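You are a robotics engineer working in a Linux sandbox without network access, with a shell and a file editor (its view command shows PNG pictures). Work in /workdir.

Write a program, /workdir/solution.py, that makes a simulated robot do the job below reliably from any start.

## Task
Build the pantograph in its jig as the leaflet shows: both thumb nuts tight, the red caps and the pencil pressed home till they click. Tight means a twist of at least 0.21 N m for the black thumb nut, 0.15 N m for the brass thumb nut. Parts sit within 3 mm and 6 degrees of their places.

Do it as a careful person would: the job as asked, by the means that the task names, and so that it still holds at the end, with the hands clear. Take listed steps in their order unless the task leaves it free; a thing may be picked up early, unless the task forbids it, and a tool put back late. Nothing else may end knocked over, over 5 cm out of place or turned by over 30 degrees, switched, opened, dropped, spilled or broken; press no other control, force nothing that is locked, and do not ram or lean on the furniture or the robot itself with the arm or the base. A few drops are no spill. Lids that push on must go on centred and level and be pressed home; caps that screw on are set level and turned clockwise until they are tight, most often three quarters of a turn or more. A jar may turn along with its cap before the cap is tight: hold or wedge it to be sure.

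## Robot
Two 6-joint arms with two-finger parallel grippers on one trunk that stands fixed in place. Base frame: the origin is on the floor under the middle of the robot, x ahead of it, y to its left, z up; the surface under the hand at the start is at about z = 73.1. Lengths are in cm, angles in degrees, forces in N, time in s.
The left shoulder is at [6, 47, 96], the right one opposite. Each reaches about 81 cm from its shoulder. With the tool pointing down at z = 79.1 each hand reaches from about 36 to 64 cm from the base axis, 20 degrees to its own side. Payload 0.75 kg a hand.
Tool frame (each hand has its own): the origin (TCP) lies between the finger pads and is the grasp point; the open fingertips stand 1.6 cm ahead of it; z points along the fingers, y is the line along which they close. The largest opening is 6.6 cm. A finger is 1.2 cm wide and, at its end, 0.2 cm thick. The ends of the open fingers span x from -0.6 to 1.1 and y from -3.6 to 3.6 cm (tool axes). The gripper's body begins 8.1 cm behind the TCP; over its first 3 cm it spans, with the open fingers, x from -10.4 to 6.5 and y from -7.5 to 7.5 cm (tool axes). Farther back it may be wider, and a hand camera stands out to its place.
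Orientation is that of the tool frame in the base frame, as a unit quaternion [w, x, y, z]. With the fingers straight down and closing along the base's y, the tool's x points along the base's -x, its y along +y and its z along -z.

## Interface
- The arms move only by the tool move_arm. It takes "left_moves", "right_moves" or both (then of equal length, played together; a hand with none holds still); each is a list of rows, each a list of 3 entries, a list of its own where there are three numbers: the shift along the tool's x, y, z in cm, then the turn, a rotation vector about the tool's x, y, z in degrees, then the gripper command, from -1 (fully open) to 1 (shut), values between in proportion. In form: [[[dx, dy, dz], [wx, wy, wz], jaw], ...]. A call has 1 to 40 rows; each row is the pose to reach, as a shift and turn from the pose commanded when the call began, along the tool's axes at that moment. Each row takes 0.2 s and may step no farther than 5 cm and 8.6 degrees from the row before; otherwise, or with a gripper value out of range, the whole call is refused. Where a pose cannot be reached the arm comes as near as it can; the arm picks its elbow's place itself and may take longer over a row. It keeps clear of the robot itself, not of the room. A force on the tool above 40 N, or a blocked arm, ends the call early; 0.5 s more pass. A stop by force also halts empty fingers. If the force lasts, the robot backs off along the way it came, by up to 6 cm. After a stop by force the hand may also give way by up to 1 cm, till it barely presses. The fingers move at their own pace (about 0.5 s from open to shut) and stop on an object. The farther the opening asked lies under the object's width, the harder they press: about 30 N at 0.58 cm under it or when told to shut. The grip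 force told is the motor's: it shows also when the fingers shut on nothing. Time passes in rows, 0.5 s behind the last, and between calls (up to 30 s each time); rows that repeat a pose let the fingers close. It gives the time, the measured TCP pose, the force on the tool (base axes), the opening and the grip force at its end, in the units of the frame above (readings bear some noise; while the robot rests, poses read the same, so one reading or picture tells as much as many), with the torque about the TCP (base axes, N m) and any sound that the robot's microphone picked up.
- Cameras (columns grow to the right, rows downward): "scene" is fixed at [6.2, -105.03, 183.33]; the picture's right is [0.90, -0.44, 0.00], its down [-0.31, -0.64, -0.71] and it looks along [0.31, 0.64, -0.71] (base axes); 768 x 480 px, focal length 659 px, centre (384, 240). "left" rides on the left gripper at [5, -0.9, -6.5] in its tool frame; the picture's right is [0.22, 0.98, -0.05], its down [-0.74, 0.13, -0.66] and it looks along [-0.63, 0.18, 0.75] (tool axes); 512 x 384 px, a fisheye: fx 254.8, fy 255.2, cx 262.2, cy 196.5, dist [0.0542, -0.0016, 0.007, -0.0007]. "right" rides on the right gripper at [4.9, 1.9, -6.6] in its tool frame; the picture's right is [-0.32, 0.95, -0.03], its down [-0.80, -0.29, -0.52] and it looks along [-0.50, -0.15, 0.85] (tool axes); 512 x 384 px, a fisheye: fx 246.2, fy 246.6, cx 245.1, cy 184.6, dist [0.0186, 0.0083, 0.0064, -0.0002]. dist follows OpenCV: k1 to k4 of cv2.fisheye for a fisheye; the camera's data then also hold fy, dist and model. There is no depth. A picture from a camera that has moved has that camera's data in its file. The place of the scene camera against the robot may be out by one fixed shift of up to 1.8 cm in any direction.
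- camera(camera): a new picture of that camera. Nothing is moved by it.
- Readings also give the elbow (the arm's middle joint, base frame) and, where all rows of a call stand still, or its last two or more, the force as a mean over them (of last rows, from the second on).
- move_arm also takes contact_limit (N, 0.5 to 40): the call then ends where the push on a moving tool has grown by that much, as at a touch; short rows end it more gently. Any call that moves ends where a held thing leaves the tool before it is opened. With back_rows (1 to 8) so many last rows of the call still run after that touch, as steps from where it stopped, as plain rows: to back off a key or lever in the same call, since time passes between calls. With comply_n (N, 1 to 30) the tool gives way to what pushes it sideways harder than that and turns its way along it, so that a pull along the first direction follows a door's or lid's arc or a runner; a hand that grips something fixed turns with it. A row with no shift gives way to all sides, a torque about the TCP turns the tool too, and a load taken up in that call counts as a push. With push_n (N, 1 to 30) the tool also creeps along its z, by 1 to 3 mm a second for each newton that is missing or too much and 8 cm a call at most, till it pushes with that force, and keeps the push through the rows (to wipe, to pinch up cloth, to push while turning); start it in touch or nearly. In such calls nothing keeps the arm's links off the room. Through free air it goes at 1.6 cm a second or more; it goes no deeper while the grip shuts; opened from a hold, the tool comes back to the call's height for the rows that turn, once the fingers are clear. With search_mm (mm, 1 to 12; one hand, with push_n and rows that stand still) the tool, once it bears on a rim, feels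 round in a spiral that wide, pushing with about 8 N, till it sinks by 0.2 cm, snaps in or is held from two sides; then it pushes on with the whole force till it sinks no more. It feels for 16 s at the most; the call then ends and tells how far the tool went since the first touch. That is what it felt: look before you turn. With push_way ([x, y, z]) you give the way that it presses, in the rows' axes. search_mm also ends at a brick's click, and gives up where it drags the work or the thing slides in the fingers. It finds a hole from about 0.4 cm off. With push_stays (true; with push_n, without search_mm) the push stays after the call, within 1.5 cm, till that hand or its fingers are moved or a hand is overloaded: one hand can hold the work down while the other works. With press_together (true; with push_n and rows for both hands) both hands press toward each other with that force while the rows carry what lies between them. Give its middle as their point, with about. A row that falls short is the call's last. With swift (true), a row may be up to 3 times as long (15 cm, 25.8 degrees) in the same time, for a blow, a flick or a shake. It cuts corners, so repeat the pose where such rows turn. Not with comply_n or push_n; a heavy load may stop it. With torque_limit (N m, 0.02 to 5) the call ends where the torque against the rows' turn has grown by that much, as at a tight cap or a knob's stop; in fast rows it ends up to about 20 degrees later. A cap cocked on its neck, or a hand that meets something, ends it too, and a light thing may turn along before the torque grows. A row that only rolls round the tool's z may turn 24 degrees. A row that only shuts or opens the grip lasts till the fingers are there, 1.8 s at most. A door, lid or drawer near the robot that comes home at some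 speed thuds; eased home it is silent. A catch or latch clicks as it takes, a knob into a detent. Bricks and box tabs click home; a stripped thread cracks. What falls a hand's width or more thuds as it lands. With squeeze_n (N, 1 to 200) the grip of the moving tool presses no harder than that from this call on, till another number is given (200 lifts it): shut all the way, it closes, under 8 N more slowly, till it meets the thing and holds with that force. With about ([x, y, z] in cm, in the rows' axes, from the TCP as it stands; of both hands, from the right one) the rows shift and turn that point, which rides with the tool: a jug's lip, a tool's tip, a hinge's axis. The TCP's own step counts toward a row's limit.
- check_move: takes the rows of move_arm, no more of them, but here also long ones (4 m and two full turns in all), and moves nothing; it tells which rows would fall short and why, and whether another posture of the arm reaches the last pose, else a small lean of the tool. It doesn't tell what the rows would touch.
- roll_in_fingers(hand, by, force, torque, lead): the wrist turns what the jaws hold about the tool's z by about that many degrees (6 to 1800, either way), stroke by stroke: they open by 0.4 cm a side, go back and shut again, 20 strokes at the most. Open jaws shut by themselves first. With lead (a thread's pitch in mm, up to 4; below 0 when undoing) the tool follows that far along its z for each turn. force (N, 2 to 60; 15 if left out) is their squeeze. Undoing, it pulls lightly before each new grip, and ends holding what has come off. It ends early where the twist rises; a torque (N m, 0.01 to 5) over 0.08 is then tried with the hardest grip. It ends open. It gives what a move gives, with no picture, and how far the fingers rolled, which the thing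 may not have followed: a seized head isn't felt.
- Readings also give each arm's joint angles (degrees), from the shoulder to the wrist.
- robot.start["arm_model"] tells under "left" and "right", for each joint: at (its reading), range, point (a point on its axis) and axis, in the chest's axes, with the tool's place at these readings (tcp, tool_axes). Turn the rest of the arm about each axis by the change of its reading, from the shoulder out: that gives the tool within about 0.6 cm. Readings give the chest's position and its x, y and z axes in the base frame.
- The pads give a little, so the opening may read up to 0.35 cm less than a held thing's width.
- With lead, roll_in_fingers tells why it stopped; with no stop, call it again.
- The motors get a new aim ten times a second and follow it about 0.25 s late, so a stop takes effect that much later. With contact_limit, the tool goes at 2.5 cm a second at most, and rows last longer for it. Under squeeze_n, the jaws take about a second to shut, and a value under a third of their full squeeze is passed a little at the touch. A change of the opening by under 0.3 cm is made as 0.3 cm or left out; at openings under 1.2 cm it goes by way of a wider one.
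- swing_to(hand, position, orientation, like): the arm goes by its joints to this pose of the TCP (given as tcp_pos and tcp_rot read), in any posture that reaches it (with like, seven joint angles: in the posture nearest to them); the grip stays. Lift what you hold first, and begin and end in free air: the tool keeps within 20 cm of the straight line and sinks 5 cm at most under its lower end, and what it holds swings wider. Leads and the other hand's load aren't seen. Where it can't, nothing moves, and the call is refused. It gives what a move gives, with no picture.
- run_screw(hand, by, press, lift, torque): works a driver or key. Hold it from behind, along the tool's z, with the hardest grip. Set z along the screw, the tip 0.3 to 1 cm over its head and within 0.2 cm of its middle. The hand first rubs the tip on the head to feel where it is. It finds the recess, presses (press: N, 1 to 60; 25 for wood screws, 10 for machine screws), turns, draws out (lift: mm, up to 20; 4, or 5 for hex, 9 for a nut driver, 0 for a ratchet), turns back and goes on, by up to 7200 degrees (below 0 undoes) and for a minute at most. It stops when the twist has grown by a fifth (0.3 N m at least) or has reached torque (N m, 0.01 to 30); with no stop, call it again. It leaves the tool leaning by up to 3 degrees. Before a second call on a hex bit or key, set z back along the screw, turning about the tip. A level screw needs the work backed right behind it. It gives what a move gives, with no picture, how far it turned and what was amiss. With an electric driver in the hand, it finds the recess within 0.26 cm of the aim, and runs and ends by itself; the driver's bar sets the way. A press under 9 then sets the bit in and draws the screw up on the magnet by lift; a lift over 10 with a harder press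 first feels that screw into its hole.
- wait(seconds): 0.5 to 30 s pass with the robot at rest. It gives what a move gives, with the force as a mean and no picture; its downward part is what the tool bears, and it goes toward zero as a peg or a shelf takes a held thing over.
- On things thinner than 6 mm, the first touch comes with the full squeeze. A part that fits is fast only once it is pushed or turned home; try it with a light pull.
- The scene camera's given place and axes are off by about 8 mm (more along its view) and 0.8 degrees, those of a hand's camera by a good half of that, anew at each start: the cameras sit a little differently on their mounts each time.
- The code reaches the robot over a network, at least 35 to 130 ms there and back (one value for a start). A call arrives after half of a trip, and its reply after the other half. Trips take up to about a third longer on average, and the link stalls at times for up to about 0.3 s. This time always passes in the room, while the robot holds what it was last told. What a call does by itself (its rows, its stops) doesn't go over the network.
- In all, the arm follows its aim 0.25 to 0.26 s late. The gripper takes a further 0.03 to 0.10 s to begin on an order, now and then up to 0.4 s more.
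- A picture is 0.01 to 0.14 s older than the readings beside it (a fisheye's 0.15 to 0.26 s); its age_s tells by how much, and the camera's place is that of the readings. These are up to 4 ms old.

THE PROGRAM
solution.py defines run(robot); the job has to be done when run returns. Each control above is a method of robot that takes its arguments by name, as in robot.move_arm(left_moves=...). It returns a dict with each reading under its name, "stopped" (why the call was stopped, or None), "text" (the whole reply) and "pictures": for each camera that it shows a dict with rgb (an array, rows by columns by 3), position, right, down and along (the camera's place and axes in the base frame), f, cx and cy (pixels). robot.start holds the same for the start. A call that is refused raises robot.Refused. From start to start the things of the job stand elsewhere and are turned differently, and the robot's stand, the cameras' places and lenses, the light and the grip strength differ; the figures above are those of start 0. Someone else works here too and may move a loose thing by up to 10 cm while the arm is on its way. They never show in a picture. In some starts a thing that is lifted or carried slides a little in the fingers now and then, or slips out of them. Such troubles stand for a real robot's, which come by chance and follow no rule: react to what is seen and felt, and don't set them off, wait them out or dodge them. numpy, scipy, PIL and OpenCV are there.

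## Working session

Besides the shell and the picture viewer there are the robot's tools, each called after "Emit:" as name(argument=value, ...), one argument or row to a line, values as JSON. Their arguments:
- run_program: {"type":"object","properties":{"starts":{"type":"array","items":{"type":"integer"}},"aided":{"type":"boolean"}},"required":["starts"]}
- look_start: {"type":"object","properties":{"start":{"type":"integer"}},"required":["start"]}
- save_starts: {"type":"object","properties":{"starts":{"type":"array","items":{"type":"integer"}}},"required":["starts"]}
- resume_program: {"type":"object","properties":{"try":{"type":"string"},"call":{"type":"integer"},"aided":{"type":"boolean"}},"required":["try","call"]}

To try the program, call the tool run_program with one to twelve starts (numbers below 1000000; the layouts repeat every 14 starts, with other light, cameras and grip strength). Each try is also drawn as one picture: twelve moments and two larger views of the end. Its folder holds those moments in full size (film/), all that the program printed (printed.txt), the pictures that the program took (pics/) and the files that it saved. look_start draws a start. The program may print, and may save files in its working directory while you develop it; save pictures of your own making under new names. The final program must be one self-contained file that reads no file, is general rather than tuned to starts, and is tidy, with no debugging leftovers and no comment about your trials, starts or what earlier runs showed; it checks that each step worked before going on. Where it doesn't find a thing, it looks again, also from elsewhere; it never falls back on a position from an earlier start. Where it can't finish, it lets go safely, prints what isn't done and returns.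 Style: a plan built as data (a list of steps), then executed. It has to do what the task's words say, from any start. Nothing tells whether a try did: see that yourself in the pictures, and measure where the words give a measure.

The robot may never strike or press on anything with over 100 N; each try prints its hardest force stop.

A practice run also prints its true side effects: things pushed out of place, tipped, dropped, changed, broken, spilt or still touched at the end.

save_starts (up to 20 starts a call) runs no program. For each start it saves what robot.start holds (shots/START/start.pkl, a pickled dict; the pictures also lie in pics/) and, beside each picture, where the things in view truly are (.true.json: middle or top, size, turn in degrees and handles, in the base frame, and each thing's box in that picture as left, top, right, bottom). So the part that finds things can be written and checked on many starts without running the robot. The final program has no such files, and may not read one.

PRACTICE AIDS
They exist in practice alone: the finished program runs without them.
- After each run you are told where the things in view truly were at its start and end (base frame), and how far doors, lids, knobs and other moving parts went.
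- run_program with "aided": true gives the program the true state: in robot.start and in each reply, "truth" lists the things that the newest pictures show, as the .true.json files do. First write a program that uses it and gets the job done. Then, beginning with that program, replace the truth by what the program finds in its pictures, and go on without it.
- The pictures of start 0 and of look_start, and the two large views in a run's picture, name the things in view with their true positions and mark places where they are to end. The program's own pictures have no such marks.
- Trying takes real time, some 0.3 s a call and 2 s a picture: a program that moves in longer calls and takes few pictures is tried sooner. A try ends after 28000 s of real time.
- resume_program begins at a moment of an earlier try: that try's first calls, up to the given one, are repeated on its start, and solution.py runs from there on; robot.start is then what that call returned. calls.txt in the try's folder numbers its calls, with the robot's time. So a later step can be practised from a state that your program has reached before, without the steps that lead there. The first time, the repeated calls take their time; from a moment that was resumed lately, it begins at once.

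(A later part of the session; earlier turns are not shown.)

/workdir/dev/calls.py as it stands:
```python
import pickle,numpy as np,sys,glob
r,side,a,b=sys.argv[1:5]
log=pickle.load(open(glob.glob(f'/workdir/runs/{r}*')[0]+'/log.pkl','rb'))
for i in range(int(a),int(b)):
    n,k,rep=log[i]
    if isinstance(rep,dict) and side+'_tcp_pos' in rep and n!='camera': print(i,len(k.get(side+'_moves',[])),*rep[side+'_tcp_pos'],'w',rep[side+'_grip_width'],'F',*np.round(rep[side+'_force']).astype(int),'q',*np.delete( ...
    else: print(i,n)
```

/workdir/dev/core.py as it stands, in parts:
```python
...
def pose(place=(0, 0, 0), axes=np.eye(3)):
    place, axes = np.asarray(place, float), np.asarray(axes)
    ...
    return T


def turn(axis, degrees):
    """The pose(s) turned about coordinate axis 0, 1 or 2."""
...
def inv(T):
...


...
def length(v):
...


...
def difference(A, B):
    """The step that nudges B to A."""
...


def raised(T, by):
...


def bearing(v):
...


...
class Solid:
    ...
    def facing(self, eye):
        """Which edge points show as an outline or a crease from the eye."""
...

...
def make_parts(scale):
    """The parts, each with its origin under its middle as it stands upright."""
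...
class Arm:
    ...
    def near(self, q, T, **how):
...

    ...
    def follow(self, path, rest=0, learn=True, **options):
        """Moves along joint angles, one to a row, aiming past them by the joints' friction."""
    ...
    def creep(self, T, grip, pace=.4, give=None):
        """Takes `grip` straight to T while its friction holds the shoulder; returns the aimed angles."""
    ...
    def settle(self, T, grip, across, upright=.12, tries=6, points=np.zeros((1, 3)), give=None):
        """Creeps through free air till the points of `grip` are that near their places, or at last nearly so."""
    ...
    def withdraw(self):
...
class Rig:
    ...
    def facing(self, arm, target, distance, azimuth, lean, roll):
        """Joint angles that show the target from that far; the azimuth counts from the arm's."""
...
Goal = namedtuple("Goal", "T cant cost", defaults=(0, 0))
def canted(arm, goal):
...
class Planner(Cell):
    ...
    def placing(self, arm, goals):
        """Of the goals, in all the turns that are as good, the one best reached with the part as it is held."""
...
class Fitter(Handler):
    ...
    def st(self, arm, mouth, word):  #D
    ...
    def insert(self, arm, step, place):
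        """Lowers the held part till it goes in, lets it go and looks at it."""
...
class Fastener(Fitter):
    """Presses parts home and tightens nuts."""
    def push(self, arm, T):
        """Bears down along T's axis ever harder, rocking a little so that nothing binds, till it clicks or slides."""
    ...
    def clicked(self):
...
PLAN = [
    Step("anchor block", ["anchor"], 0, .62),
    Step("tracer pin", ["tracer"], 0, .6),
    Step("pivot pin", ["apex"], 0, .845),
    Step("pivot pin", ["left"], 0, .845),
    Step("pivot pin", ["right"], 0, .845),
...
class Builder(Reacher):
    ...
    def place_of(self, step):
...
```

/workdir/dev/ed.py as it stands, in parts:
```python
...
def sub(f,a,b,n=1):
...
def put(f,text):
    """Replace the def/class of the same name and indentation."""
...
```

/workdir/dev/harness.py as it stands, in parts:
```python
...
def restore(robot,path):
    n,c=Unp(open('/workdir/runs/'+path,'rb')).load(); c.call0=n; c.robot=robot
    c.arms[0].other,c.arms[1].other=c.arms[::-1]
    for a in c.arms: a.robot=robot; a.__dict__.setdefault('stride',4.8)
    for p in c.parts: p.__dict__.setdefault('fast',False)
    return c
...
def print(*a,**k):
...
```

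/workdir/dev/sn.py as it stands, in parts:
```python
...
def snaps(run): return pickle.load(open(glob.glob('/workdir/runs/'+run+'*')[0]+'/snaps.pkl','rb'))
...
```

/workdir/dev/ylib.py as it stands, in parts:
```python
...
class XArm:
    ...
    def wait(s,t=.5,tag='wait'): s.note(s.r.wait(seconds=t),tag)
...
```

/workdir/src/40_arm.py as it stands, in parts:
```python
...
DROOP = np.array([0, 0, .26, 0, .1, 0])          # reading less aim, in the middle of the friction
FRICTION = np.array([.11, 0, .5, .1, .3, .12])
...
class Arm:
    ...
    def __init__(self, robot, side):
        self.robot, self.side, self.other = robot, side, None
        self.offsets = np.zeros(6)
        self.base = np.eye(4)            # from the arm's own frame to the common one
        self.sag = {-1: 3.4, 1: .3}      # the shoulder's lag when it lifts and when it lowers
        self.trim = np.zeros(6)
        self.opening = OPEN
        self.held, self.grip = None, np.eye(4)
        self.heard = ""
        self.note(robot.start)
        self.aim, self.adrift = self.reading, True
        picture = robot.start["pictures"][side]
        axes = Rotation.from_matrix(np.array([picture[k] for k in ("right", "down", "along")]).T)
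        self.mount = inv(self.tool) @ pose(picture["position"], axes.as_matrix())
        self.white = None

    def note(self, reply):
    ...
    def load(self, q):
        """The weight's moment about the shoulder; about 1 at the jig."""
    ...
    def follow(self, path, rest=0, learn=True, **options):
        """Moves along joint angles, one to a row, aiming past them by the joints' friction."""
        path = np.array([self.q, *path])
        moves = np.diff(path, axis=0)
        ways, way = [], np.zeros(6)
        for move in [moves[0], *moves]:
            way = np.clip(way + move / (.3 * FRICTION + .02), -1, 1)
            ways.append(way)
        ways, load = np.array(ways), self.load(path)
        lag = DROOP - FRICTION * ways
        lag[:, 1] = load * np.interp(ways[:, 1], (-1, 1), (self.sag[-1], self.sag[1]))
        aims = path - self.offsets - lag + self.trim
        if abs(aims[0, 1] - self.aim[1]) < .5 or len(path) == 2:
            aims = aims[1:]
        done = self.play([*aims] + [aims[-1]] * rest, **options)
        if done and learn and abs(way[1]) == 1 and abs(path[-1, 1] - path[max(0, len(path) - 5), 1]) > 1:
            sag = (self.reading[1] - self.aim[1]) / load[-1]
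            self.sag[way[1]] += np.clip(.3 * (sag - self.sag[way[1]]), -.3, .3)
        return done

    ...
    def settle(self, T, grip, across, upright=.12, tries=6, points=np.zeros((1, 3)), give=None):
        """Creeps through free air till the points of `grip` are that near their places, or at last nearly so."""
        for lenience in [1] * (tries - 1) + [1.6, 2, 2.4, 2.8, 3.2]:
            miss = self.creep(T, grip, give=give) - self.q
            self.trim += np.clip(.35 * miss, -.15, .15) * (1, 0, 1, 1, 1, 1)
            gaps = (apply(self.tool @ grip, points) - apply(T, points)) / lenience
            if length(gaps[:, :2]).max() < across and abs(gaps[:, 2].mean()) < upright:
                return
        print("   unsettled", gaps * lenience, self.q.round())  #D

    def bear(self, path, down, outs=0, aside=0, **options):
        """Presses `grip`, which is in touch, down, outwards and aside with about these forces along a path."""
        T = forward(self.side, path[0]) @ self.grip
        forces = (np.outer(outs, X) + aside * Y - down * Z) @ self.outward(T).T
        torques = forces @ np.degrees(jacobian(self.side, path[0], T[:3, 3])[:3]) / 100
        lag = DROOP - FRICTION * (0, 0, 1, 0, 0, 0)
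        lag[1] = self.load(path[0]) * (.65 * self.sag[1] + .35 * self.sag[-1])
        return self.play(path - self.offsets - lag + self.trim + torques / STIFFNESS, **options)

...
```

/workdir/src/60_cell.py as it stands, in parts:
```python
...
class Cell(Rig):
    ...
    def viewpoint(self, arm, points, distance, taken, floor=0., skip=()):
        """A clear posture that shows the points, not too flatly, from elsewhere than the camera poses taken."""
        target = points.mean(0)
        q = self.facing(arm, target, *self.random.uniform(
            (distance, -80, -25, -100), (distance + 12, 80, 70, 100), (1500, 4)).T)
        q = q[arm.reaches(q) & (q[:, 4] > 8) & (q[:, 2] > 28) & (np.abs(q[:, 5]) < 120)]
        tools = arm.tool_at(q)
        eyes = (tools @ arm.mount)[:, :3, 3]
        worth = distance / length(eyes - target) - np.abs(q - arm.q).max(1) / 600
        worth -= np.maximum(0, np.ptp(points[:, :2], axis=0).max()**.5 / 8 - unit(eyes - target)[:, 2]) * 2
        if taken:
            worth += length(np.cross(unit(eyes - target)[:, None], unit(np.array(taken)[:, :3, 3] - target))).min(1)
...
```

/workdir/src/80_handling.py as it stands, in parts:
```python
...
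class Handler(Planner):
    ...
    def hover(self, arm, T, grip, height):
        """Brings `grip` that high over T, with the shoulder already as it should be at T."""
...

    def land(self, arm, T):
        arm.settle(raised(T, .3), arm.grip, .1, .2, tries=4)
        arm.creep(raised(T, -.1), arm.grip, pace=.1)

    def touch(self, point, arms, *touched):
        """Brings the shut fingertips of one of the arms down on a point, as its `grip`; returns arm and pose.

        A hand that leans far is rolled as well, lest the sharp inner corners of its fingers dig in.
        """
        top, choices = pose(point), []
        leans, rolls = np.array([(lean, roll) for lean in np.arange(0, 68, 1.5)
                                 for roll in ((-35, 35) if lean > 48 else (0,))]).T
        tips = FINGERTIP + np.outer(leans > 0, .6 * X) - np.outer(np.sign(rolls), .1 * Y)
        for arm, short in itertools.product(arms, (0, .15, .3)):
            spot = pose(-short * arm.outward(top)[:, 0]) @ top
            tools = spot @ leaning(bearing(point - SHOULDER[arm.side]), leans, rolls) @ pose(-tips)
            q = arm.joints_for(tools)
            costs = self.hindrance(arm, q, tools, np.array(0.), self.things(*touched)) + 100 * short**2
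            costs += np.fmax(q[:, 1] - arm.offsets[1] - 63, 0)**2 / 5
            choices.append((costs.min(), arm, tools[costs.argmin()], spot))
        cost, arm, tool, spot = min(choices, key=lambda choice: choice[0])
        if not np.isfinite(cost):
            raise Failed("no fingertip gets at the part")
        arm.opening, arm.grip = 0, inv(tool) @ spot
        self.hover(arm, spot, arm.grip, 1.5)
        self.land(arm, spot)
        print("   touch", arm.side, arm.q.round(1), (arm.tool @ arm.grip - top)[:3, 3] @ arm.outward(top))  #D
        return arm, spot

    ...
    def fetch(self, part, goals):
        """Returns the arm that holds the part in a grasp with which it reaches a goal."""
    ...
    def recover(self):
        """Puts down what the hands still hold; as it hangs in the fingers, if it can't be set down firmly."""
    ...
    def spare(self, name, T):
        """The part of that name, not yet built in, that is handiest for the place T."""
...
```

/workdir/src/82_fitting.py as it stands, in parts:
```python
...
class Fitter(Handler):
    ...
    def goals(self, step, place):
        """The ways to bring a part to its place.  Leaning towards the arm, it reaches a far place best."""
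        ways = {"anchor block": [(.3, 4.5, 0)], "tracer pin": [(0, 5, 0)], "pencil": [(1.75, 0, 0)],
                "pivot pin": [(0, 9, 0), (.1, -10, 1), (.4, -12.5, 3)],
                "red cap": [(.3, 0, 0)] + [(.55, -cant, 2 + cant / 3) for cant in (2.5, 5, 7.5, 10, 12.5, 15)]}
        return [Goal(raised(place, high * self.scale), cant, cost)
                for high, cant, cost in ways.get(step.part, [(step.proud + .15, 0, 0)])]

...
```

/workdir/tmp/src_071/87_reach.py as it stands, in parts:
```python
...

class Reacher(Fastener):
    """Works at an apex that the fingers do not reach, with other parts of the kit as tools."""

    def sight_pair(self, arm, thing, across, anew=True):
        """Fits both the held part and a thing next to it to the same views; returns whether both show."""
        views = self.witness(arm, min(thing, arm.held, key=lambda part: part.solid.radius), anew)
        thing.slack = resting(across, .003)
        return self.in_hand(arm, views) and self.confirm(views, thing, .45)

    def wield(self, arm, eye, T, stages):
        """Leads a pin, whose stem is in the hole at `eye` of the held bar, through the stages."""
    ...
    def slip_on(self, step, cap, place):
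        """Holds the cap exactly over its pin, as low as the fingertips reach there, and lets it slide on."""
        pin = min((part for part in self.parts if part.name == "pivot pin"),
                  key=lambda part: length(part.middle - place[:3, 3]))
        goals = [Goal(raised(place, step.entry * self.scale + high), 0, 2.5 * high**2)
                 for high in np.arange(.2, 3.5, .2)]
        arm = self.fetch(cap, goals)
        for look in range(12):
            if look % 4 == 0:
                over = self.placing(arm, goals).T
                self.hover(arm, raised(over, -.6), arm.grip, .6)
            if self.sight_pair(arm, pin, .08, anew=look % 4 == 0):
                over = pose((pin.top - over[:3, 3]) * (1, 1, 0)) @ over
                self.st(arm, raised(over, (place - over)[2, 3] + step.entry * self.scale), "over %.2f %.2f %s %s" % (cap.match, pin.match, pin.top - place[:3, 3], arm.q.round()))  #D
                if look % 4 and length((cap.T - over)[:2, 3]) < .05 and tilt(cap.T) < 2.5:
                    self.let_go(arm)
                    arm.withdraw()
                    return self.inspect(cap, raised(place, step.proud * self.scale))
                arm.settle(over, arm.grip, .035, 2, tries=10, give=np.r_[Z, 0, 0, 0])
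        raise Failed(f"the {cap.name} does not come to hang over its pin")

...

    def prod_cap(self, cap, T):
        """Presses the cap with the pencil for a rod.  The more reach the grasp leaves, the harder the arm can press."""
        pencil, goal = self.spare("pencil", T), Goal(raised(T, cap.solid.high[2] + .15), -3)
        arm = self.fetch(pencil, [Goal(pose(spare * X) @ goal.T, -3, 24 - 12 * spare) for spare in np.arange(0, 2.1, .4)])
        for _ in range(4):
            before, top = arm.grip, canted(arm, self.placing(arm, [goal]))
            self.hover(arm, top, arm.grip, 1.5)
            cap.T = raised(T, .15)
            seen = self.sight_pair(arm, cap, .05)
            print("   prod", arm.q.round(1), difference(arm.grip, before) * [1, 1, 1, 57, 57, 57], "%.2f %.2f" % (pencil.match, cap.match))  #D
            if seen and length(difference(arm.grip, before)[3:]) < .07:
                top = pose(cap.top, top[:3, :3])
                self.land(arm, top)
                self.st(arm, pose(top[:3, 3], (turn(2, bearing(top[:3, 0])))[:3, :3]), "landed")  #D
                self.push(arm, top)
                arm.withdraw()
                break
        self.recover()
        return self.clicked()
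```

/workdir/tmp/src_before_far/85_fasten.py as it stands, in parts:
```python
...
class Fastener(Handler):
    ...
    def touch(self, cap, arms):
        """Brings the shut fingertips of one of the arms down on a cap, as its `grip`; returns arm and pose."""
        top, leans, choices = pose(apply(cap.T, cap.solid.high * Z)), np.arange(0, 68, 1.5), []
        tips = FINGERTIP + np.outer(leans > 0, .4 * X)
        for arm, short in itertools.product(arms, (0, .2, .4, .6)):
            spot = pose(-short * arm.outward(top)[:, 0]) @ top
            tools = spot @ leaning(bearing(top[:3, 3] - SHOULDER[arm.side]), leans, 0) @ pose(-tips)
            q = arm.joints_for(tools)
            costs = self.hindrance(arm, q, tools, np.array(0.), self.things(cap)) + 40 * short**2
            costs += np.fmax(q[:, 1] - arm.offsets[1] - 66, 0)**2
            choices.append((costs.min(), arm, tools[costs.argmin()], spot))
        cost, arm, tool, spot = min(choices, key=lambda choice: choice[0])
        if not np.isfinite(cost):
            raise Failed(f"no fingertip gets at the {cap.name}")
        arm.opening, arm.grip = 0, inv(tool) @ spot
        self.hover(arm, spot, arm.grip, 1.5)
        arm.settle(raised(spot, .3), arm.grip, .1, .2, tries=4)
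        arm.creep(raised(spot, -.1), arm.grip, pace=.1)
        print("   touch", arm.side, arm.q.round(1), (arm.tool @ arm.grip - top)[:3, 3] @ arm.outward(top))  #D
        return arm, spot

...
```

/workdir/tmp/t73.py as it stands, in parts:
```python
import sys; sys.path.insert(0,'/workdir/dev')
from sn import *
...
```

View /workdir/tmp/a.png

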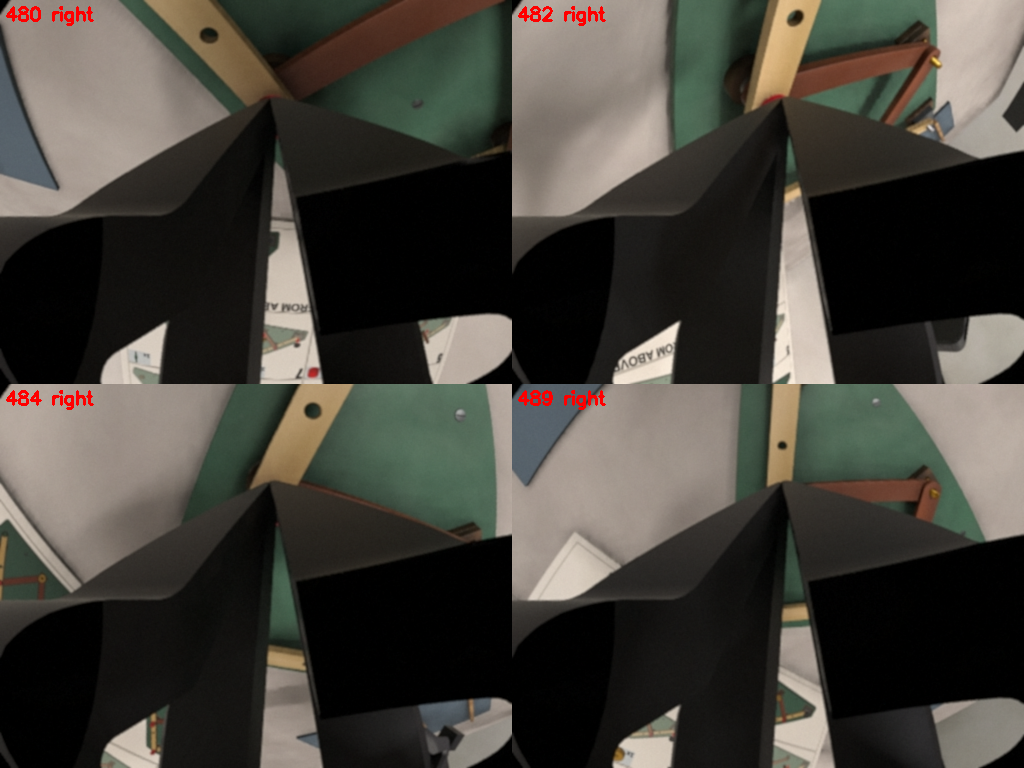

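```bash
cd /workdir && for f in $(grep -l "  prod " runs/0[5-7]*/trace.txt); do echo "$f" | cut -d/ -f2; awk '/  prod /{p=1; print substr($0,1,50)} p&&/landed/{print} p&&/^  F[0-9]/{last=$0} p&&/snap/{s="snap"} p&&/seated|TROUBLE/{print last, s; p=0; s=""}' $f; done 2>/dev/null | cut -c1-90 | paste -sd' ' | sed 's/ \(0[5-7][0-9]_start\)/\n\1/g' | cut -c1-330; python3 tmp/calls.py 074_start100 455 480 | grep -v camera | cut -c1-110 | tail -14
```

```text
053_start19   prod [36.9 64.5 36.1 3.1 28.3 -3.8] [0.03 -0.04    prod [37.2 63.4 39.7 0.1 18.9 0.] [-2.83 0.03 1.  
054_start19   prod [36.9 64.6 34.8 1.7 23.6 -2.2] [-0.02 0.02      prod [-38.1 67.5 52.4 0.1 -24.9 -0.1] [-0.07 0.0     prod [36.3 65.9 34.4 6.2 24.8 -6.9] [0.02 -0.03      prod [-38.1 68.3 32.3 1.1 23.2 -1.8] [-0.01 0.05     prod [37.2 65.6 34.8 -0.2 25. -0.] [-0.18 -0. 0.     prod [36.5 65.3 34.6 5.9 24.5 -7.6] [0.28 -0. 0.  
056_start16   prod [38. 67.8 30.6 -1. 25.5 0.9] [0.01 0.02 0.0   prod [37.7 68.2 32.4 -0.1 18. 0.2] [-0.74 -0.08    landed [0.03 -0.04 0.07] [-0. -7.7 -0.1] [20. 1. 1.]   prod [37.7 66.6 30.3 0.1 28.6 0.2] [-0.02 0.03 -   landed [0.06 0.03 0.09] [0.1 -10.1 0.] [21. 1. -1.]   prod [37.9 69.3 29.3 0.4 31.6 0.4] [-0.25 -0.01    F29
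056_start2   prod [38.9 69.6 15.5 -3.9 34.6 1.2] [-0.2 -0.06    landed [0.12 -0.17 2.2] [-0.4 -19.3 -0.1] [16. 0. -4.]   prod [37.6 58.2 60.1 0.5 -26.3 -1.9] [0.13 0.07    landed [0.33 0.13 1.43] [-0.1 -18.4 0.2] [19. 2. -6.]   prod [37.6 61.1 59. -0.6 -24.7 -0.1] [-0.14 -0.0   landed [0.2 -0.06 1.01] [0.1 -12.9 -0.2] [20. 3. -5
056_start33   prod [37.3 63.7 37.5 -0.4 23.6 0.7] [-0.03 -0.07  
057_start2   prod [37.2 66.1 38.8 3.7 10.6 -2.2] [-0.13 0.06    landed [0.11 0.05 0.04] [0.1 -3.9 0.5] [16. 2. -2.]   F22 5.6 [-0.54 0.2 -1.15] [-16. -3. 23.]    prod [-37. 66.9 39.7 0.2 10. 0.1] [0.04 -0.02 -0   landed [-0.08 0.18 0.07] [-0.1 -7.5 0.2] [10. 2. -2.]   F14 5.0 [-0.19 0.29 -0.13] [0. 1. 14.] snap
060_start2   prod [37.3 65.7 39.6 2.8 10.1 -2.3] [-0.14 0.03    landed [0.01 -0.01 0.01] [-0. -4.7 0.1] [17. 1. -2.]   F22 9.8 [-0.45 0.05 -0.78] [1. 1. 21.]    prod [-37.1 67.9 40. -0. 6.6 0.5] [0.05 -0.03 0.   landed [-0. -0.02 -0.01] [0.3 1.8 -0.2] [15. -1. 0.]   F10 1.1 [-0.15 0.06 -0.1] [1. -0. 12.] snap
061_start16   prod [37.7 65.3 39.4 -1.6 9.7 1.5] [-0.28 0.02 -   prod [37.6 65.2 40.3 0.6 8.2 -1.3] [-0.02 -0.01    prod [37.6 65.6 38.8 -1.8 9.5 1.6] [-0.05 0. 0.0   prod [37.6 65.6 39.9 -0.1 8.9 -0.1] [0.06 0.02 -     prod [-37. 67. 41.2 -1. 6.8 2.] [0. 0. 0. 0. 0.    prod [-37.1 67.7 40.2 0.5 7.5 0.] [-0.01 -0.1 0.   prod [-3
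061_start19   prod [37.4 64.1 43.8 -3.1 9.5 1.9] [-0.1 -0.07 0   landed [0.05 -0.02 0.09] [-1. -5. -1.5] [12. 1. -2.]   F5 0.0 [-0.67 -0.04 -1.35] [-6. -0. 1.]    prod [-37.8 68.4 39.3 -0.4 6.4 0.8] [-0.11 0.02    landed [0.02 -0.01 0.01] [0. -0.2 -0.2] [15. -1. -1.]   F14 1.6 [-0.36 0.06 -0.59] [-6. 0. 16.] snap
061_start2   prod [37.7 65.6 39.6 -2. 9.8 1.5] [0.07 0.01 0.0   landed [0.12 -0.16 0.01] [0.3 -3.9 0.2] [17. 6. -2.]   F10 -0.3 [0.05 0.01 -0.14] [-1. 1. 12.] snap
061_start33   prod [32.3 65.3 40.7 65.3 20.6 -73.8] [-0.04 -0.   landed [-0.02 -0.05 0.07] [-0.5 -5.8 -0.2] [12. -1. -3.]   F14 3.7 [-1.44 -0.09 -4.04] [-1. 1. 5.]    prod [37.3 65. 43.1 -1.2 8.9 0.5] [0.04 -0.04 -0   landed [0.07 -0.17 0.05] [-0.2 -4.6 -0.] [15. -1. -2.]   F14 0.9 [-1.54 -0.14 -4.17] [1. 1. 4.]    prod [37.1 66
061_start5   prod [31.6 67.1 38.8 66.4 21.8 -72.9] [-0.13 0.0   landed [0.08 -0.02 0.04] [-0.2 -2.9 -0.3] [9. -2. -2.]   F18 -1.4 [-0.22 0.02 -0.37] [3. -2. 22.] snap
063_start72   prod [37.6 65.8 39.5 -1.8 11. 1.6] [0.08 -0.03 -   landed [0.06 -0.06 0.05] [0. -3.2 0.2] [19. 3. -1.]   F22 7.3 -0.6 [-0.37 -0.09 -0.86] [-6. 0. 23.] snap
063_start75   prod [37.2 64.2 43.2 -1.5 8.6 1.2] [-0.15 -0.07    landed [0.03 -0.01 0.02] [-0.1 -4. 0.2] [13. 2. -2.]   F18 7.4 -0.0 [-0.29 -0.02 -0.55] [-6. 0. 18.] snap
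071_start86   prod [37.4 66.1 38.9 2.3 10.8 -1.7] [-0.11 0.01    landed [0.1 -0.17 0.04] [-0.5 -3.4 0.1] [18. -1. -0.]   F10 -0.8 0.1 [-0.05 -0.23 -0.17] [11. 1. 10.] snap
071_start89   prod [32.1 66.1 39.5 65.9 21.1 -73.4] [-0.08 -0.   landed [0.05 -0.19 -0.01] [-0.5 -3.6 -0.3] [9. -1. -2.]   F14 1.6 0.3 [-0.1 -0.25 -0.23] [1. -1. 15.] snap
074_start100   prod [37.7 64.4 41.1 -0.6 9.1 0.3] [0.01 0.07 -0   landed [0.12 0.08 0.11] [0.1 -6.1 0.6] [14. 0. -2.]   F18 -1.5 -0.1 [-2.6 0.09 -6.32] [-3. 0. 5.] 
074_start103   prod [37.5 64.2 42.8 -4.1 9.4 2.6] [0.03 -0.12 -   landed [0.08 -0.03 0.06] [-0.2 -4.9 -0.1] [16. 1. -2.]   F18 3.3 0.1 [-0.23 0.02 -0.42] [-6. -1. 22.] snap
462 move_ l 2 [66.9  1.9 80.1] [37. 70. 42. -2.  5. -2.] w1.43 [-4.  3. -1.]  
463 move_ l 1 [67.   1.9 80.3] [37. 70. 42. -4.  5.  1.] w1.43 [11. -9. -4.]  
464 move_ l 1 [66.9  2.  80. ] [37. 70. 42. -5.  6.  2.] w1.43 [ 8. -6. -4.]  
465 move_ l 1 [66.9  1.9 80.2] [37. 70. 42. -2.  5. -2.] w1.43 [ 3. -3. -1.]  
466 move_ l 1 [66.9  1.8 80.2] [37. 70. 42. -0.  5. -4.] w1.43 [12. -9. -4.]  
467 move_ l 1 [66.8  2.  79.9] [37. 70. 42. -3.  6. -0.] w1.43 [ 3. -1. -3.]  
468 move_ l 1 [66.9  2.  80. ] [37. 70. 42. -5.  5.  2.] w1.43 [ 11. -11.  -4.]  
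471 move_ l 2 [66.9  2.  80. ] [37. 70. 42. -5.  5.  1.] w2.73 [ 6. -6. -3.]  
472 move_ l 7 [66.5  2.1 81.2] [37. 71. 32. -1. 24. -3.] w2.73 [-2.  1. -4.]  
475 move_ r 31 [ 69.5 -46.1  83.6] [-15.  65.  45.  66.  72. -95.] w1.95 [-17.   4.   4.]  
477 move_ r 5 [ 69.  -46.1  80.9] [ -15.   65.   51.   70.   68. -106.] w1.95 [15. -4. -5.]  
478 move_ r 2 [ 69.3 -46.1  81.1] [ -15.   65.   51.   71.   68. -108.] w1.95 [ 3. -1. -3.]  
479 move_ r 1 [ 69.3 -46.1  81.2] [ -15.   65.   51.   71.   68. -108.] w1.95 [-2.  2. -2.]  
480 move_ r 1 [ 69.3 -46.1  81.2] [ -15.   65.   51.   71.   68. -108.] w1.95 [ 2. -0. -3.]  
```

```bash
cd /workdir && cat > tmp/e.py <<'EOF'
import sys; sys.path.insert(0,'/workdir/dev')
from ed import *
sub('src/60_cell.py','''        target = points.mean(0)
        q = self.facing(arm, target, *self.random''','''        if not arm.held:
            arm.opening = max(arm.opening, 4)
        target = points.mean(0)
        q = self.facing(arm, target, *self.random''')
put('src/87_reach.py','''
    def prod_cap(self, cap, T):
        """Presses the cap with the pencil for a rod.  The more reach the grasp leaves, the harder the arm can press."""
        goal = Goal(raised(T, cap.solid.high[2] + .8), -1)
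        goals = [Goal(pose(spare * X) @ goal.T, goal.cant, 24 - 12 * spare) for spare in np.arange(0, 2.1, .4)]
        self.prod(self.fetch(self.spare("pencil", T), goals), goal, cap, T)
        self.recover()
        return self.clicked()

    def prod(self, arm, goal, cap, T):
        """The rod would slide off if it leant, so the shoulder brings it down the last bit."""
        for _ in range(4):
            before, over = arm.grip, canted(arm, self.placing(arm, [goal]))
            self.hover(arm, over, arm.grip, .9)
            cap.T = raised(T, .15)
            seen = self.sight_pair(arm, cap, .05)
            print("   prod", arm.q.round(1), difference(arm.grip, before) * [1, 1, 1, 57, 57, 57], "%.2f %.2f" % (arm.held.match, cap.match))  #D
            if seen and length(difference(arm.grip, before)[3:]) < .07:
                top = pose(cap.top, over[:3, :3])
                arm.settle(raised(top, .65), arm.grip, .08, 2, give=RISING)
                self.st(arm, pose(top[:3, 3], (turn(2, bearing(top[:3, 0])))[:3, :3]), "hung")  #D
                arm.follow(np.linspace(arm.q, arm.near(arm.q, raised(top, -.2), grip=arm.grip), 8)[1:], rest=1)
                self.st(arm, pose(top[:3, 3], (turn(2, bearing(top[:3, 0])))[:3, :3]), "landed")  #D
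                self.push(arm, top)
                return arm.withdraw()
''')
sub('src/87_reach.py','give=np.r_[Z, 0, 0, 0]','give=RISING')
sub('src/87_reach.py','''

class Reacher(Fastener):''','''RISING = np.r_[Z, 0, 0, 0]               # the give of a tool whose height matters least


class Reacher(Fastener):''')
sub('src/80_handling.py','''    def land(self, arm, T):
        arm.settle(raised(T, .3), arm.grip, .1, .2, tries=4)
        arm.creep(raised(T, -.1), arm.grip, pace=.1)

''','')
sub('src/80_handling.py','''        self.land(arm, spot)
''','''        arm.settle(raised(spot, .3), arm.grip, .1, .2, tries=4)
        arm.creep(raised(spot, -.1), arm.grip, pace=.1)
''')
EOF
python3 tmp/e.py; sed -n 1,16p src/87_reach.py; python3 tmp/calls.py 074_start100 481 490 | cut -c1-100; (cd dev; python3 sn.py 074_start100 pencil); sed -n '/ anchor block .\x27anchor/,/tracer pin .\x27tr/p' runs/074_start93/trace.txt | cut -c1-120 | head -24; sed -n '/ short bar .\x27tracer., .right/,/TROUBLE/p' runs/074_start94/trace.txt | cut -c1-120 | tail -4;  sed -n '/ anchor bar .\x27anchor/,/TROUBLE/p' runs/074_start95/trace.txt | cut -c1-120; grep -c unsettled runs/074*/trace.txt | paste -sd' '
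```

```text
# ------------------------------------------------- beyond the fingers' reach

# A pin slides freely in a bar's hole, so it has to rest on something all the way.  Tipped, it rides up
# the socket's rim on its foot.  Each stage: the bar's lean, how much less the pin leans, and how far
# its foot is short of the place and above the plate.
TIP_OVER = [(15, 14, 0, 0), (40, 15, 0, .3), (65, 15, 0, .55)]
CLIMB_IN = [(65, 15, 3, .55), (65, 15, 1.65, .55), (65, 15, .9, 1.4), (65, 15, .25, 1.45),
            (50, 0, -.15, .95), (35, 0, -.15, .8), (20, 0, -.1, .6), (0, 0, 0, .45),
            (0, 0, -.7, .45), (0, 0, .6, .45), (0, 0, 0, .45)]
RISING = np.r_[Z, 0, 0, 0]               # the give of a tool whose height matters least


class Reacher(Fastener):
    """Works at an apex that the fingers do not reach, with other parts of the kit as tools."""
481 move_ r 1 [ 69.2 -46.1  81.3] [ -15.   65.   51.   71.   68. -108.] w1.95 [-8.  3. -1.]  
482 move_ r 2 [ 69.3 -46.1  81.6] [ -15.   65.   50.   70.   68. -108.] w0.59 [-8.  3. -0.]  
483 move_ r 12 [ 70.4 -46.4  87. ] [-15.  65.  40.  66.  74. -92.] w0.59 [-7.  3. -0.]  
484 move_ l 34 [ 33.   47.3 106. ] [ -0. -25. 115.  -0.  77.  -2.] w2.73 [ 7. -1.  4.]  
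485 move_ r 36 [66.1  1.  87.7] [39. 65. 41. -1.  8.  2.] w0.59 [4. 4. 3.]  
486 swing l 0 [ 33.1  47.4 106. ] [ -0. -25. 116.  -0.  77.  -2.] w2.73 [ 2. -0.  1.]  
487 move_ l 34 [64.   7.1 82.5] [ 29.  66.  34.  28.  49. -54.] w2.73 [-10.   6.   2.]  
488 camera right
489 camera left
490 move_ r 5 [65.8  0.7 86. ] [38. 65. 47.  0. -2.  1.] w0.59 [14. 12. -2.]  
83 n476 grasp  0.72 | 84 n489 in_hand  0.77 | 85 n489 in_hand  0.77 | 87 n503 in_hand NO  0.04 | 88 n503 in_hand NO  0.09
78 anchor block ['anchor']
  picked right w 2.89/2.96 m 0.72 lean 45 [0.27 0. 0.78] [0.28 0. 0.87]
  grip [-0. -0.03 0. 0.58 -0.04 0.13] m 0.64 [46.1 69.1 41.6 41.9 52.3 111.1] 4.5
  settled [-0.45 -0.02 0.36] [0.7 3.7 -0.] [5. -1. -4.]
  landed [-0.47 0.02 0.1] [0.8 3.3 -0.2] [16. -5. 1.]
  swept [0.03 -0.02 -0.25] [-0.1 0.3 0.3] [1. -1. 0.]
  sunk [0.04 -0.03 -0.27] [-0.1 -0.1 0.4] [4. -3. 4.]
  grip [0.02 -0. -0. 0.19 -0.03 -0.04] m 0.61 [46.1 68.5 42.6 42.3 51.1 110.9] 4.5
  settled [-0.47 0.04 0.52] [0.4 3.4 0.1] [-11. 3. -1.]
  landed [-0.52 0.05 0.09] [0.5 2.9 0.1] [-1. 0. 0.]
  swept [0.02 -0.03 -0.28] [-0.2 -0.7 0.2] [8. -5. 1.]
  sunk [0.06 -0.07 -0.32] [-0.4 -1.8 0.5] [8. -4. 4.]
  grip [0.03 0. -0.02 0.16 0.14 0.34] m 0.64 [46.2 68.2 43.2 42.5 50.9 110.5] 4.5
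  settled [-0.4 -0.08 0.55] [0.4 2.9 0.2] [7. -1. -3.]
  landed [-0.43 -0.06 0.12] [0.9 2.5 -0.5] [13. -3. 2.]
  swept [0.05 -0.04 -0.24] [-0.1 -0.7 0.1] [3. -2. 2.]
  sunk [0.06 -0.04 -0.27] [-0.3 -1.6 0.1] [8. -4. 4.]
  grip [-0.03 0. -0. -0.03 -0.35 -0.58] m 0.63 [46.3 68.1 43.4 42.1 50.3 110.3] 4.5
  settled [-0.41 -0.04 0.44] [0.6 2.9 -0.2] [2. -0. -3.]
  landed [-0.51 0.05 0.07] [0.7 2.6 0.1] [12. -3. 0.]
  swept [0.03 -0.04 -0.24] [-0. -0.6 0.1] [4. -2. 2.]
  sunk [0.07 -0.06 -0.27] [-0.3 -1.6 0.5] [5. -4. 4.]
  grip [0. -0.01 0.03 0.36 1.25 0.79] m 0.64 [46.2 69.2 41.5 42.1 51.2 111.4] 4.5
  settled [-0.48 0.05 0.49] [0.7 4.4 0.] [-9. 0. -1.]
  lower [0.14 -0.04 0.56] [0. -0.7 -0.2] [7. -2. 4.]
  lower [0.17 -0.02 0.63] [0.1 -2. -0.2] [5. -3. 6.]
  seated True 0.48 223 [0. 0.03 0.86 -1.67 -3.12 1.41]
  TROUBLE ['tracer', 'right'] the short bar does not sit as it should
200 anchor bar ['anchor', 'apex']
  unsettled [[0.28 -0.11 0.63]] [-14. 64. 45. 6. 47. -16.]
  TROUBLE ['anchor', 'apex'] the fingers missed the anchor bar
runs/074_start100/trace.txt:1 runs/074_start103/trace.txt:0 runs/074_start90/trace.txt:0 runs/074_start91/trace.txt:0 runs/074_start92/trace.txt:0 runs/074_start93/trace.txt:0 runs/074_start94/trace.txt:1 runs/074_start95/trace.txt:1 runs/074_start96/trace.txt:0 runs/074_start97/trace.txt:0
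```

```bash
cd /workdir && python3 tmp/calls.py 074_start95 201 214 | cut -c1-110; cat tmp/t63.py; cd dev; python3 ../tmp/t63.py 074_start95 left 203 213
```

```text
201 move_ l 32 [71.1 31.5 78.5] [15. 63. 41. -7. 51. 14.] w3.14 [ 2. -1.  3.]  
202 camera left
203 move_ l 4 [71.  31.5 76.2] [15. 64. 46. -8. 44. 15.] w3.14 [13. -4. -3.]  
204 move_ l 1 [71.4 31.3 76.5] [15. 64. 45. -8. 43. 15.] w3.14 [ 4. -1. -2.]  
205 move_ l 1 [71.1 31.4 76.4] [15. 64. 45. -8. 44. 15.] w3.14 [-0.  1. -2.]  
206 move_ l 1 [71.1 31.4 76. ] [15. 64. 46. -8. 43. 15.] w3.14 [14. -4. -2.]  
207 move_ l 1 [71.4 31.4 76.6] [15. 64. 45. -8. 44. 15.] w3.14 [-0.  0. -1.]  
208 move_ l 1 [71.1 31.4 76. ] [15. 64. 46. -8. 43. 15.] w3.14 [12. -4. -3.]  
209 move_ l 2 [71.5 31.3 76.9] [15. 64. 45. -7. 44. 15.] w3.14 [-8.  3. -1.]  
210 move_ l 2 [71.1 31.4 75.9] [15. 64. 46. -8. 43. 15.] w3.14 [13. -5. -2.]  
211 move_ l 2 [71.5 31.3 77. ] [15. 64. 44. -8. 44. 15.] w3.14 [-7.  2. -1.]  
212 move_ l 2 [71.6 31.3 77.2] [15. 64. 44. -8. 44. 15.] w0.00 [-9.  3. -0.]  
213 move_ l 2 [71.6 31.4 77.2] [15. 64. 44. -8. 44. 15.] w3.11 [ 2.  0. -1.]  
214 move_ r 32 [ 33.9 -47.3 106.3] [ -1. -25. 115.   1.  75.   2.] w1.74 [7. 1. 4.]  
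import sys; sys.path.insert(0,'/workdir/dev')
from lag import *
L=pickle.load(open(glob.glob('/workdir/runs/'+sys.argv[1]+'/log.pkl')[0],'rb')); side=sys.argv[2]
for i,n,q,dq,qa,tau in track(L,side,forward(side,load(*sys.argv[5].split("/"))[1].arms[side=="right"].aim) if len(sys.argv)>5 else None):
    if int(sys.argv[3])<=i<=int(sys.argv[4]): print(i,n,' '.join('%.1f'%x for x in q),'|',' '.join('%.2f'%x for x in q-qa),'|',' '.join('%.1f'%x for x in tau))
203 4 -15.0 63.8 45.5 7.6 44.2 -14.7 | -0.03 2.66 -0.25 -0.02 0.82 0.23 | -0.7 -0.6 -2.5 -0.0 -2.0 0.0
204 1 -15.0 63.8 45.3 7.5 43.2 -14.7 | -0.05 2.17 0.71 -0.02 0.11 0.29 | -0.2 0.8 -0.1 0.0 -0.3 0.0
205 1 -15.0 63.8 45.2 7.6 44.3 -14.9 | -0.04 2.19 -0.52 -0.11 0.55 0.14 | 0.4 1.0 0.6 -0.0 0.1 -0.0
206 1 -15.0 63.9 45.8 7.7 43.3 -14.9 | -0.08 2.31 -0.04 0.13 0.35 -0.09 | -0.7 -1.0 -2.8 -0.1 -2.1 -0.0
207 1 -15.0 63.8 45.0 7.7 43.9 -15.0 | -0.10 2.06 0.54 0.20 0.01 -0.24 | 0.2 0.9 0.5 0.0 0.1 0.0
208 1 -15.0 63.9 46.0 7.7 43.0 -15.0 | -0.11 2.33 0.15 0.25 0.14 -0.24 | -0.6 -0.0 -2.0 -0.0 -1.7 0.0
209 2 -15.0 63.7 44.6 7.4 44.2 -14.8 | -0.09 1.99 0.23 -0.01 0.26 -0.15 | 0.6 1.8 2.3 0.0 1.3 0.0
210 2 -15.0 63.9 46.1 7.5 42.8 -14.8 | -0.04 2.43 0.09 -0.22 0.20 0.21 | -0.9 -1.1 -2.8 -0.2 -2.0 -0.1
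211 2 -15.0 63.7 44.5 7.5 44.1 -14.9 | -0.04 1.99 0.14 -0.23 0.20 0.10 | -0.0 2.0 2.3 -0.0 1.2 0.0
212 2 -15.0 63.6 44.3 7.5 44.3 -14.9 | -0.04 1.93 -0.07 -0.19 0.42 0.09 | 0.5 1.8 2.4 -0.0 1.4 -0.0
213 2 -15.0 63.7 44.2 7.7 44.4 -14.9 | -0.04 1.98 -0.16 0.02 0.49 0.05 | 0.3 0.5 0.0 0.0 -0.2 -0.0
```

```bash
cd /workdir
cat > tmp/e.py <<'EOF'
import sys; sys.path.insert(0,'/workdir/dev')
from ed import *
sub('src/40_arm.py','''        self.trim = np.zeros(6)
''','''        self.trim = np.zeros((2, 6))     # what the last small moves add to the aims and to the friction
''')
sub('src/40_arm.py','lag = DROOP - FRICTION * ways\n','lag = DROOP - (FRICTION + self.trim[1]) * ways\n')
sub('src/40_arm.py','aims = path - self.offsets - lag + self.trim\n','aims = path - self.offsets - lag + self.trim[0]\n')
sub('src/40_arm.py','- lag + self.trim + torques','- lag + self.trim[0] + torques')
sub('src/40_arm.py','''            miss = self.creep(T, grip, give=give) - self.q
            self.trim += np.clip(.35 * miss, -.15, .15) * (1, 0, 1, 1, 1, 1)
''','''            start, goal = self.q, self.creep(T, grip, give=give)
            miss = np.clip(goal - self.q, -.5, .5) * (1, 0, 1, 1, 1, 1)
            self.trim += .3 * miss, .25 * miss * np.tanh(10 * (goal - start))
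''')
sub('src/82_fitting.py','"anchor block": [(.3, 4.5, 0)]','"anchor block": [(.12, 4.5, 0), (.3, 4.5, 6)]')
EOF
python3 tmp/e.py; cat dev/t4.py; cat > dev/x41.py <<'EOF'
SEED=1
def main(robot):
    robot.start=robot.wait(seconds=.5)
    c=restore(robot,'074_start100/cell_0420.pkl'); c.call0=485; S=make_parts(c.scale); c.random=np.random.default_rng(SEED)
    for p in c.parts: p.solid=S[p.name]
    l,r=c.arms; pen=c.spare('pencil',c.jig.T); T=c.place_of(PLAN[9]); cap=c.spare('red cap',T)
    for a in c.arms: a.note(robot.start); a.aim,a.adrift=a.reading,True; a.trim=np.zeros((2,6))
    s=pickle.load(open('/workdir/runs/074_start100/snaps.pkl','rb'))[84]
    r.opening=0; r.held,r.grip=pen,inv(r.tool)@s['T']; pen.T=s['T']; pen.astray=False; cap.T=raised(T,.15)
    Fastener.clicked=lambda s: False
    for k in range(6):
        c.prod(r,Goal(raised(T, cap.solid.high[2] + .8), -1),cap,T)
EOF
sed -i "s/a.__dict__.setdefault('stride',4.8)/a.trim=np.zeros((2,6))/" dev/harness.py; dev/mk.sh dev/x41.py
```

```text
from logs import *
def world(path):
    n,c=Unp(open('/workdir/runs/'+path,'rb')).load(); S=make_parts(c.scale)
    for p in c.parts: p.solid=S[p.name]; p.__dict__.setdefault('setbacks',0); p.__dict__.setdefault('built',False)
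    for a in c.arms: a.reading=PARKED.copy()
    return c
if __name__=='__main__':
  for run in sys.argv[2:]:
    c=world(sorted(glob.glob('/workdir/runs/'+run+'/cell_0*.pkl'))[0][14:]); print('==',run)
    for k,st in enumerate(PLAN):
        G=c.place_of(st); p=min([p for p in c.parts if p.name==st.part and not p.built],key=lambda p:length(p.middle-G[:3,3])); t=time.time(); s=''
        if sys.argv[1]=='all' or k in eval(sys.argv[1]):
          try:
            for _ in range(3):
                h=c.next_hop(p,c.goals(st,G)); a=h.arm; T0=p.T@h.grasp; a.held=p; a.grip=inv(h.grasp); a.width=h.width
                try: g=c.placing(a,c.goals(st,G) if h.to is None else [h.to]); p.T=canted(a,g)
                finally: a.held=None
                s+=' %s lean %d tip %s q %s ->%s cant %s'%(a.side[0],180-tilt(T0)+.5,apply(h.grasp,FINGERTIP)[::2].round(1),a.joints_for(T0)[[2,5]].round(),a.joints_for(p.T@h.grasp)[1:].round(),g.cant)
                if h.to is None: break
          except Failed as e: s+=str(e)
          print(st.part[:10],st.stations[-1],' '.join(s.split()),'t%.1f'%(time.time()-t))
        p.T=G; p.built=True
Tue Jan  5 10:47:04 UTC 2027
```

Emit:
resume_program(
  try="074_start100",
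  call=485,
  aided=true,
)

```text
start 100: the program ran to its end; ended at 1237 s after 106 calls; force stops 0; side effects: pg pencil is still touched; picture: runs/075_start100/film.png
truly, at the start (base frame, cm): anchor block middle [72.4, -33.1, 74.6], turned -126.0 degrees; tracer pin middle [64.0, -43.3, 74.8], turned 71.0 degrees; pivot pin middle [58.9, -31.7, 74.9], turned 148.0 degrees; pivot pin middle [56.5, -32.9, 74.9], turned 11.0 degrees; pivot pin middle [54.4, -37.7, 74.9], turned -144.0 degrees; anchor bar middle [37.9, 40.2, 74.3], turned 179.0 degrees; pencil bar middle [39.0, 33.6, 75.0], turned -171.0 degrees; short bar middle [34.3, 28.6, 74.3], turned 15.0 degrees; short bar middle [36.4, 24.0, 74.3], turned -161.0 degrees; black thumb nut middle [69.0, -41.1, 73.9], turned -176.0 degrees; brass thumb nut middle [66.1, -38.1, 73.9], turned -10.0 degrees; pivot cap middle [62.3, -32.7, 73.8], turned -97.0 degrees; pivot cap middle [58.9, -35.9, 73.8], turned -167.0 degrees; pivot cap middle [57.3, -41.3, 73.8], turned -101.0 degrees; green pencil middle [70.0, -45.6, 77.7], turned 159.0 degrees; parts board middle [40.9, 33.7, 73.3], turned -72.0 degrees
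truly, at the end (base frame, cm): anchor block middle [46.4, 17.2, 74.9], turned -87.0 degrees; pivot pin middle [56.9, 9.1, 75.1], turned 103.0 degrees; pivot pin middle [57.7, -7.9, 75.1], turned -144.0 degrees; anchor bar middle [56.9, 9.1, 75.1], turned -37.0 degrees; pencil bar middle [57.7, -8.0, 76.4], turned -137.0 degrees; short bar middle [52.1, 4.7, 75.7], turned -137.0 degrees; short bar middle [52.4, -3.9, 75.1], turned -38.0 degrees; black thumb nut middle [69.0, -41.1, 73.9], turned -176.0 degrees; brass thumb nut middle [66.1, -38.1, 73.9], turned -9.0 degrees; pivot cap middle [67.5, 1.1, 76.7], turned -87.0 degrees; pivot cap middle [58.9, -36.0, 73.8], turned -167.0 degrees; pivot cap middle [57.3, -41.4, 73.8], turned -100.0 degrees; green pencil middle [66.8, 0.7, 84.2], turned 130.0 degrees; leaflet middle [83.9, 7.0, 86.2], turned -84.0 degrees; parts board middle [40.9, 33.7, 73.3], turned -72.0 degrees; parts board middle [64.4, -37.2, 75.0], turned -111.0 degrees
```

```bash
cd /workdir; cut -c1-110 runs/075_start100/trace.txt | grep -v "F5 \|F14\|F22\|F29"
```

```text
  prod [37.5 65.9 37.5 -0.3 11.4 -0.6] [-0.22 0.04 -0.03 -0.21 -0.05 0.08] 0.77 0.70
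  hung [0.02 -0.06 0.53] [-0.2 -0.8 0.3] [15. 3. -3.]
  landed [-0.07 0.01 0.06] [0.2 -1. 0.3] [3. 2. 5.]
  F10 1.8 -0.0 [-0.2 0.16 -0.04] [2. 0. 11.]
  F18 7.5 -0.2 [-0.21 0.1 -0.09] [5. 2. 18.]
  [15] move_arm: None ['heard: snap']
  F26 8.0 -0.3 [-0.58 0.06 -0.88] [17. 4. 25.]
  prod [37.6 66. 37.8 -0.9 10.9 0.3] [-1.01 0. 0.34 0.11 -6.06 -0.02] 0.65 0.68
  prod [37.7 69.9 28.2 -1.4 22.6 0.7] [0.04 -0.02 -0.02 0.31 0.27 0.05] 0.74 0.77
  hung [0.02 -0.04 0.56] [-0.2 -0.4 -0.1] [-11. -1. -2.]
  landed [0.2 0.02 0.97] [-0.1 -1.7 0.1] [23. 1. -4.]
  F10 3.4 -0.0 [-0.29 -0. 0.] [1. 1. 9.]
  F18 8.0 -0.1 [-0.31 0.03 -0.01] [2. 1. 12.]
  F20 8.0 -0.1 [-0.39 0.02 -0.01] [-3. 0. 12.]
  F20 8.0 -0.1 [-0.36 0.04 -0.04] [17. 1. 12.]
  F20 8.0 -0.1 [-0.34 -0.02 0.01] [16. 1. 13.]
  F20 8.0 -0.1 [-0.4 0.03 0.] [6. 1. 13.]
  F20 8.0 -0.1 [-0.41 0. 0.01] [2. 2. 11.]
  prod [37.7 68.4 30.7 -1.8 20.9 1.2] [-0.03 -0. 0.03 -0.02 -0.38 0.05] 0.71 0.71
  hung [0.04 0.06 0.88] [-0. -1.4 0.2] [-8. 0. -2.]
  landed [0.2 -0.08 0.42] [0. -1.6 -0.2] [-20. -1. 3.]
  F10 -0.3 0.0 [-0.06 -0.08 0.02] [17. -0. 9.]
  F17 2.7 0.1 [-0.27 -0.02 0.01] [4. -0. 9.]
  F17 6.8 0.1 [-0.15 0.03 0.] [-6. -0. 12.]
  F17 8.0 0.1 [-0.14 0.02 0.01] [13. 0. 11.]
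  F17 8.0 0.1 [-0.23 0.04 0.01] [-9. -1. 11.]
  F17 8.0 0.1 [-0.2 0.02 0.02] [10. 1. 10.]
  F17 8.0 0.1 [-0.14 -0.02 0.] [17. 1. 10.]
  prod [37.6 68.5 30.5 -1.7 21.5 0.9] [-0.09 -0.01 0.15 -0.03 -1.49 -0.08] 0.71 0.76
  hung [-0.06 -0.03 1.12] [-0.3 -1.6 0.1] [-8. -1. -3.]
  landed [0.16 0.09 0.72] [0.1 -1.5 0.1] [-19. -1. 3.]
  F10 1.4 -0.0 [-0.13 0.09 0.03] [19. 1. 7.]
  prod [37.8 70.1 27.9 -1.2 23.8 0.6] [-0.03 0. 0.04 -0.01 -0.2 0.01] 0.73 0.79
  hung [-0.03 -0.07 0.45] [-0.1 -0.9 0.3] [17. 1. -2.]
  landed [0.03 -0.03 0.26] [-0.1 -1.2 0.] [-6. -1. 3.]
  F10 1.5 0.0 [-0.27 -0.03 0.03] [13. 0. 7.]
  F13 5.6 0.0 [-0.33 -0.02 0.02] [-9. -0. 8.]
  F13 8.0 0.0 [-0.26 0.04 0.03] [10. -0. 5.]
  F13 8.0 0.0 [-0.34 0.06 0.03] [-7. -0. 7.]
  F13 8.0 -0.0 [-0.33 -0.08 0.03] [-7. -1. 6.]
  F13 8.0 0.0 [-0.4 -0.04 0.04] [-17. -0. 6.]
  F13 8.0 0.1 [-0.26 -0.05 0.01] [-1. -1. 8.]
  F13 8.0 0.1 [-0.25 -0.05 0.01] [-6. -1. 9.]
  prod [37.7 70.4 26.8 -0.6 24.7 0.1] [-0.11 0.01 0.12 0. -1.46 0.07] 0.70 0.75
  hung [-0.04 -0.01 0.77] [-0.1 -1.5 0.1] [-8. 0. -2.]
  landed [0.6 -0.03 2.86] [-0.2 -3. 0.2] [-20. -0. 2.]
cpu 4 calls 106
```

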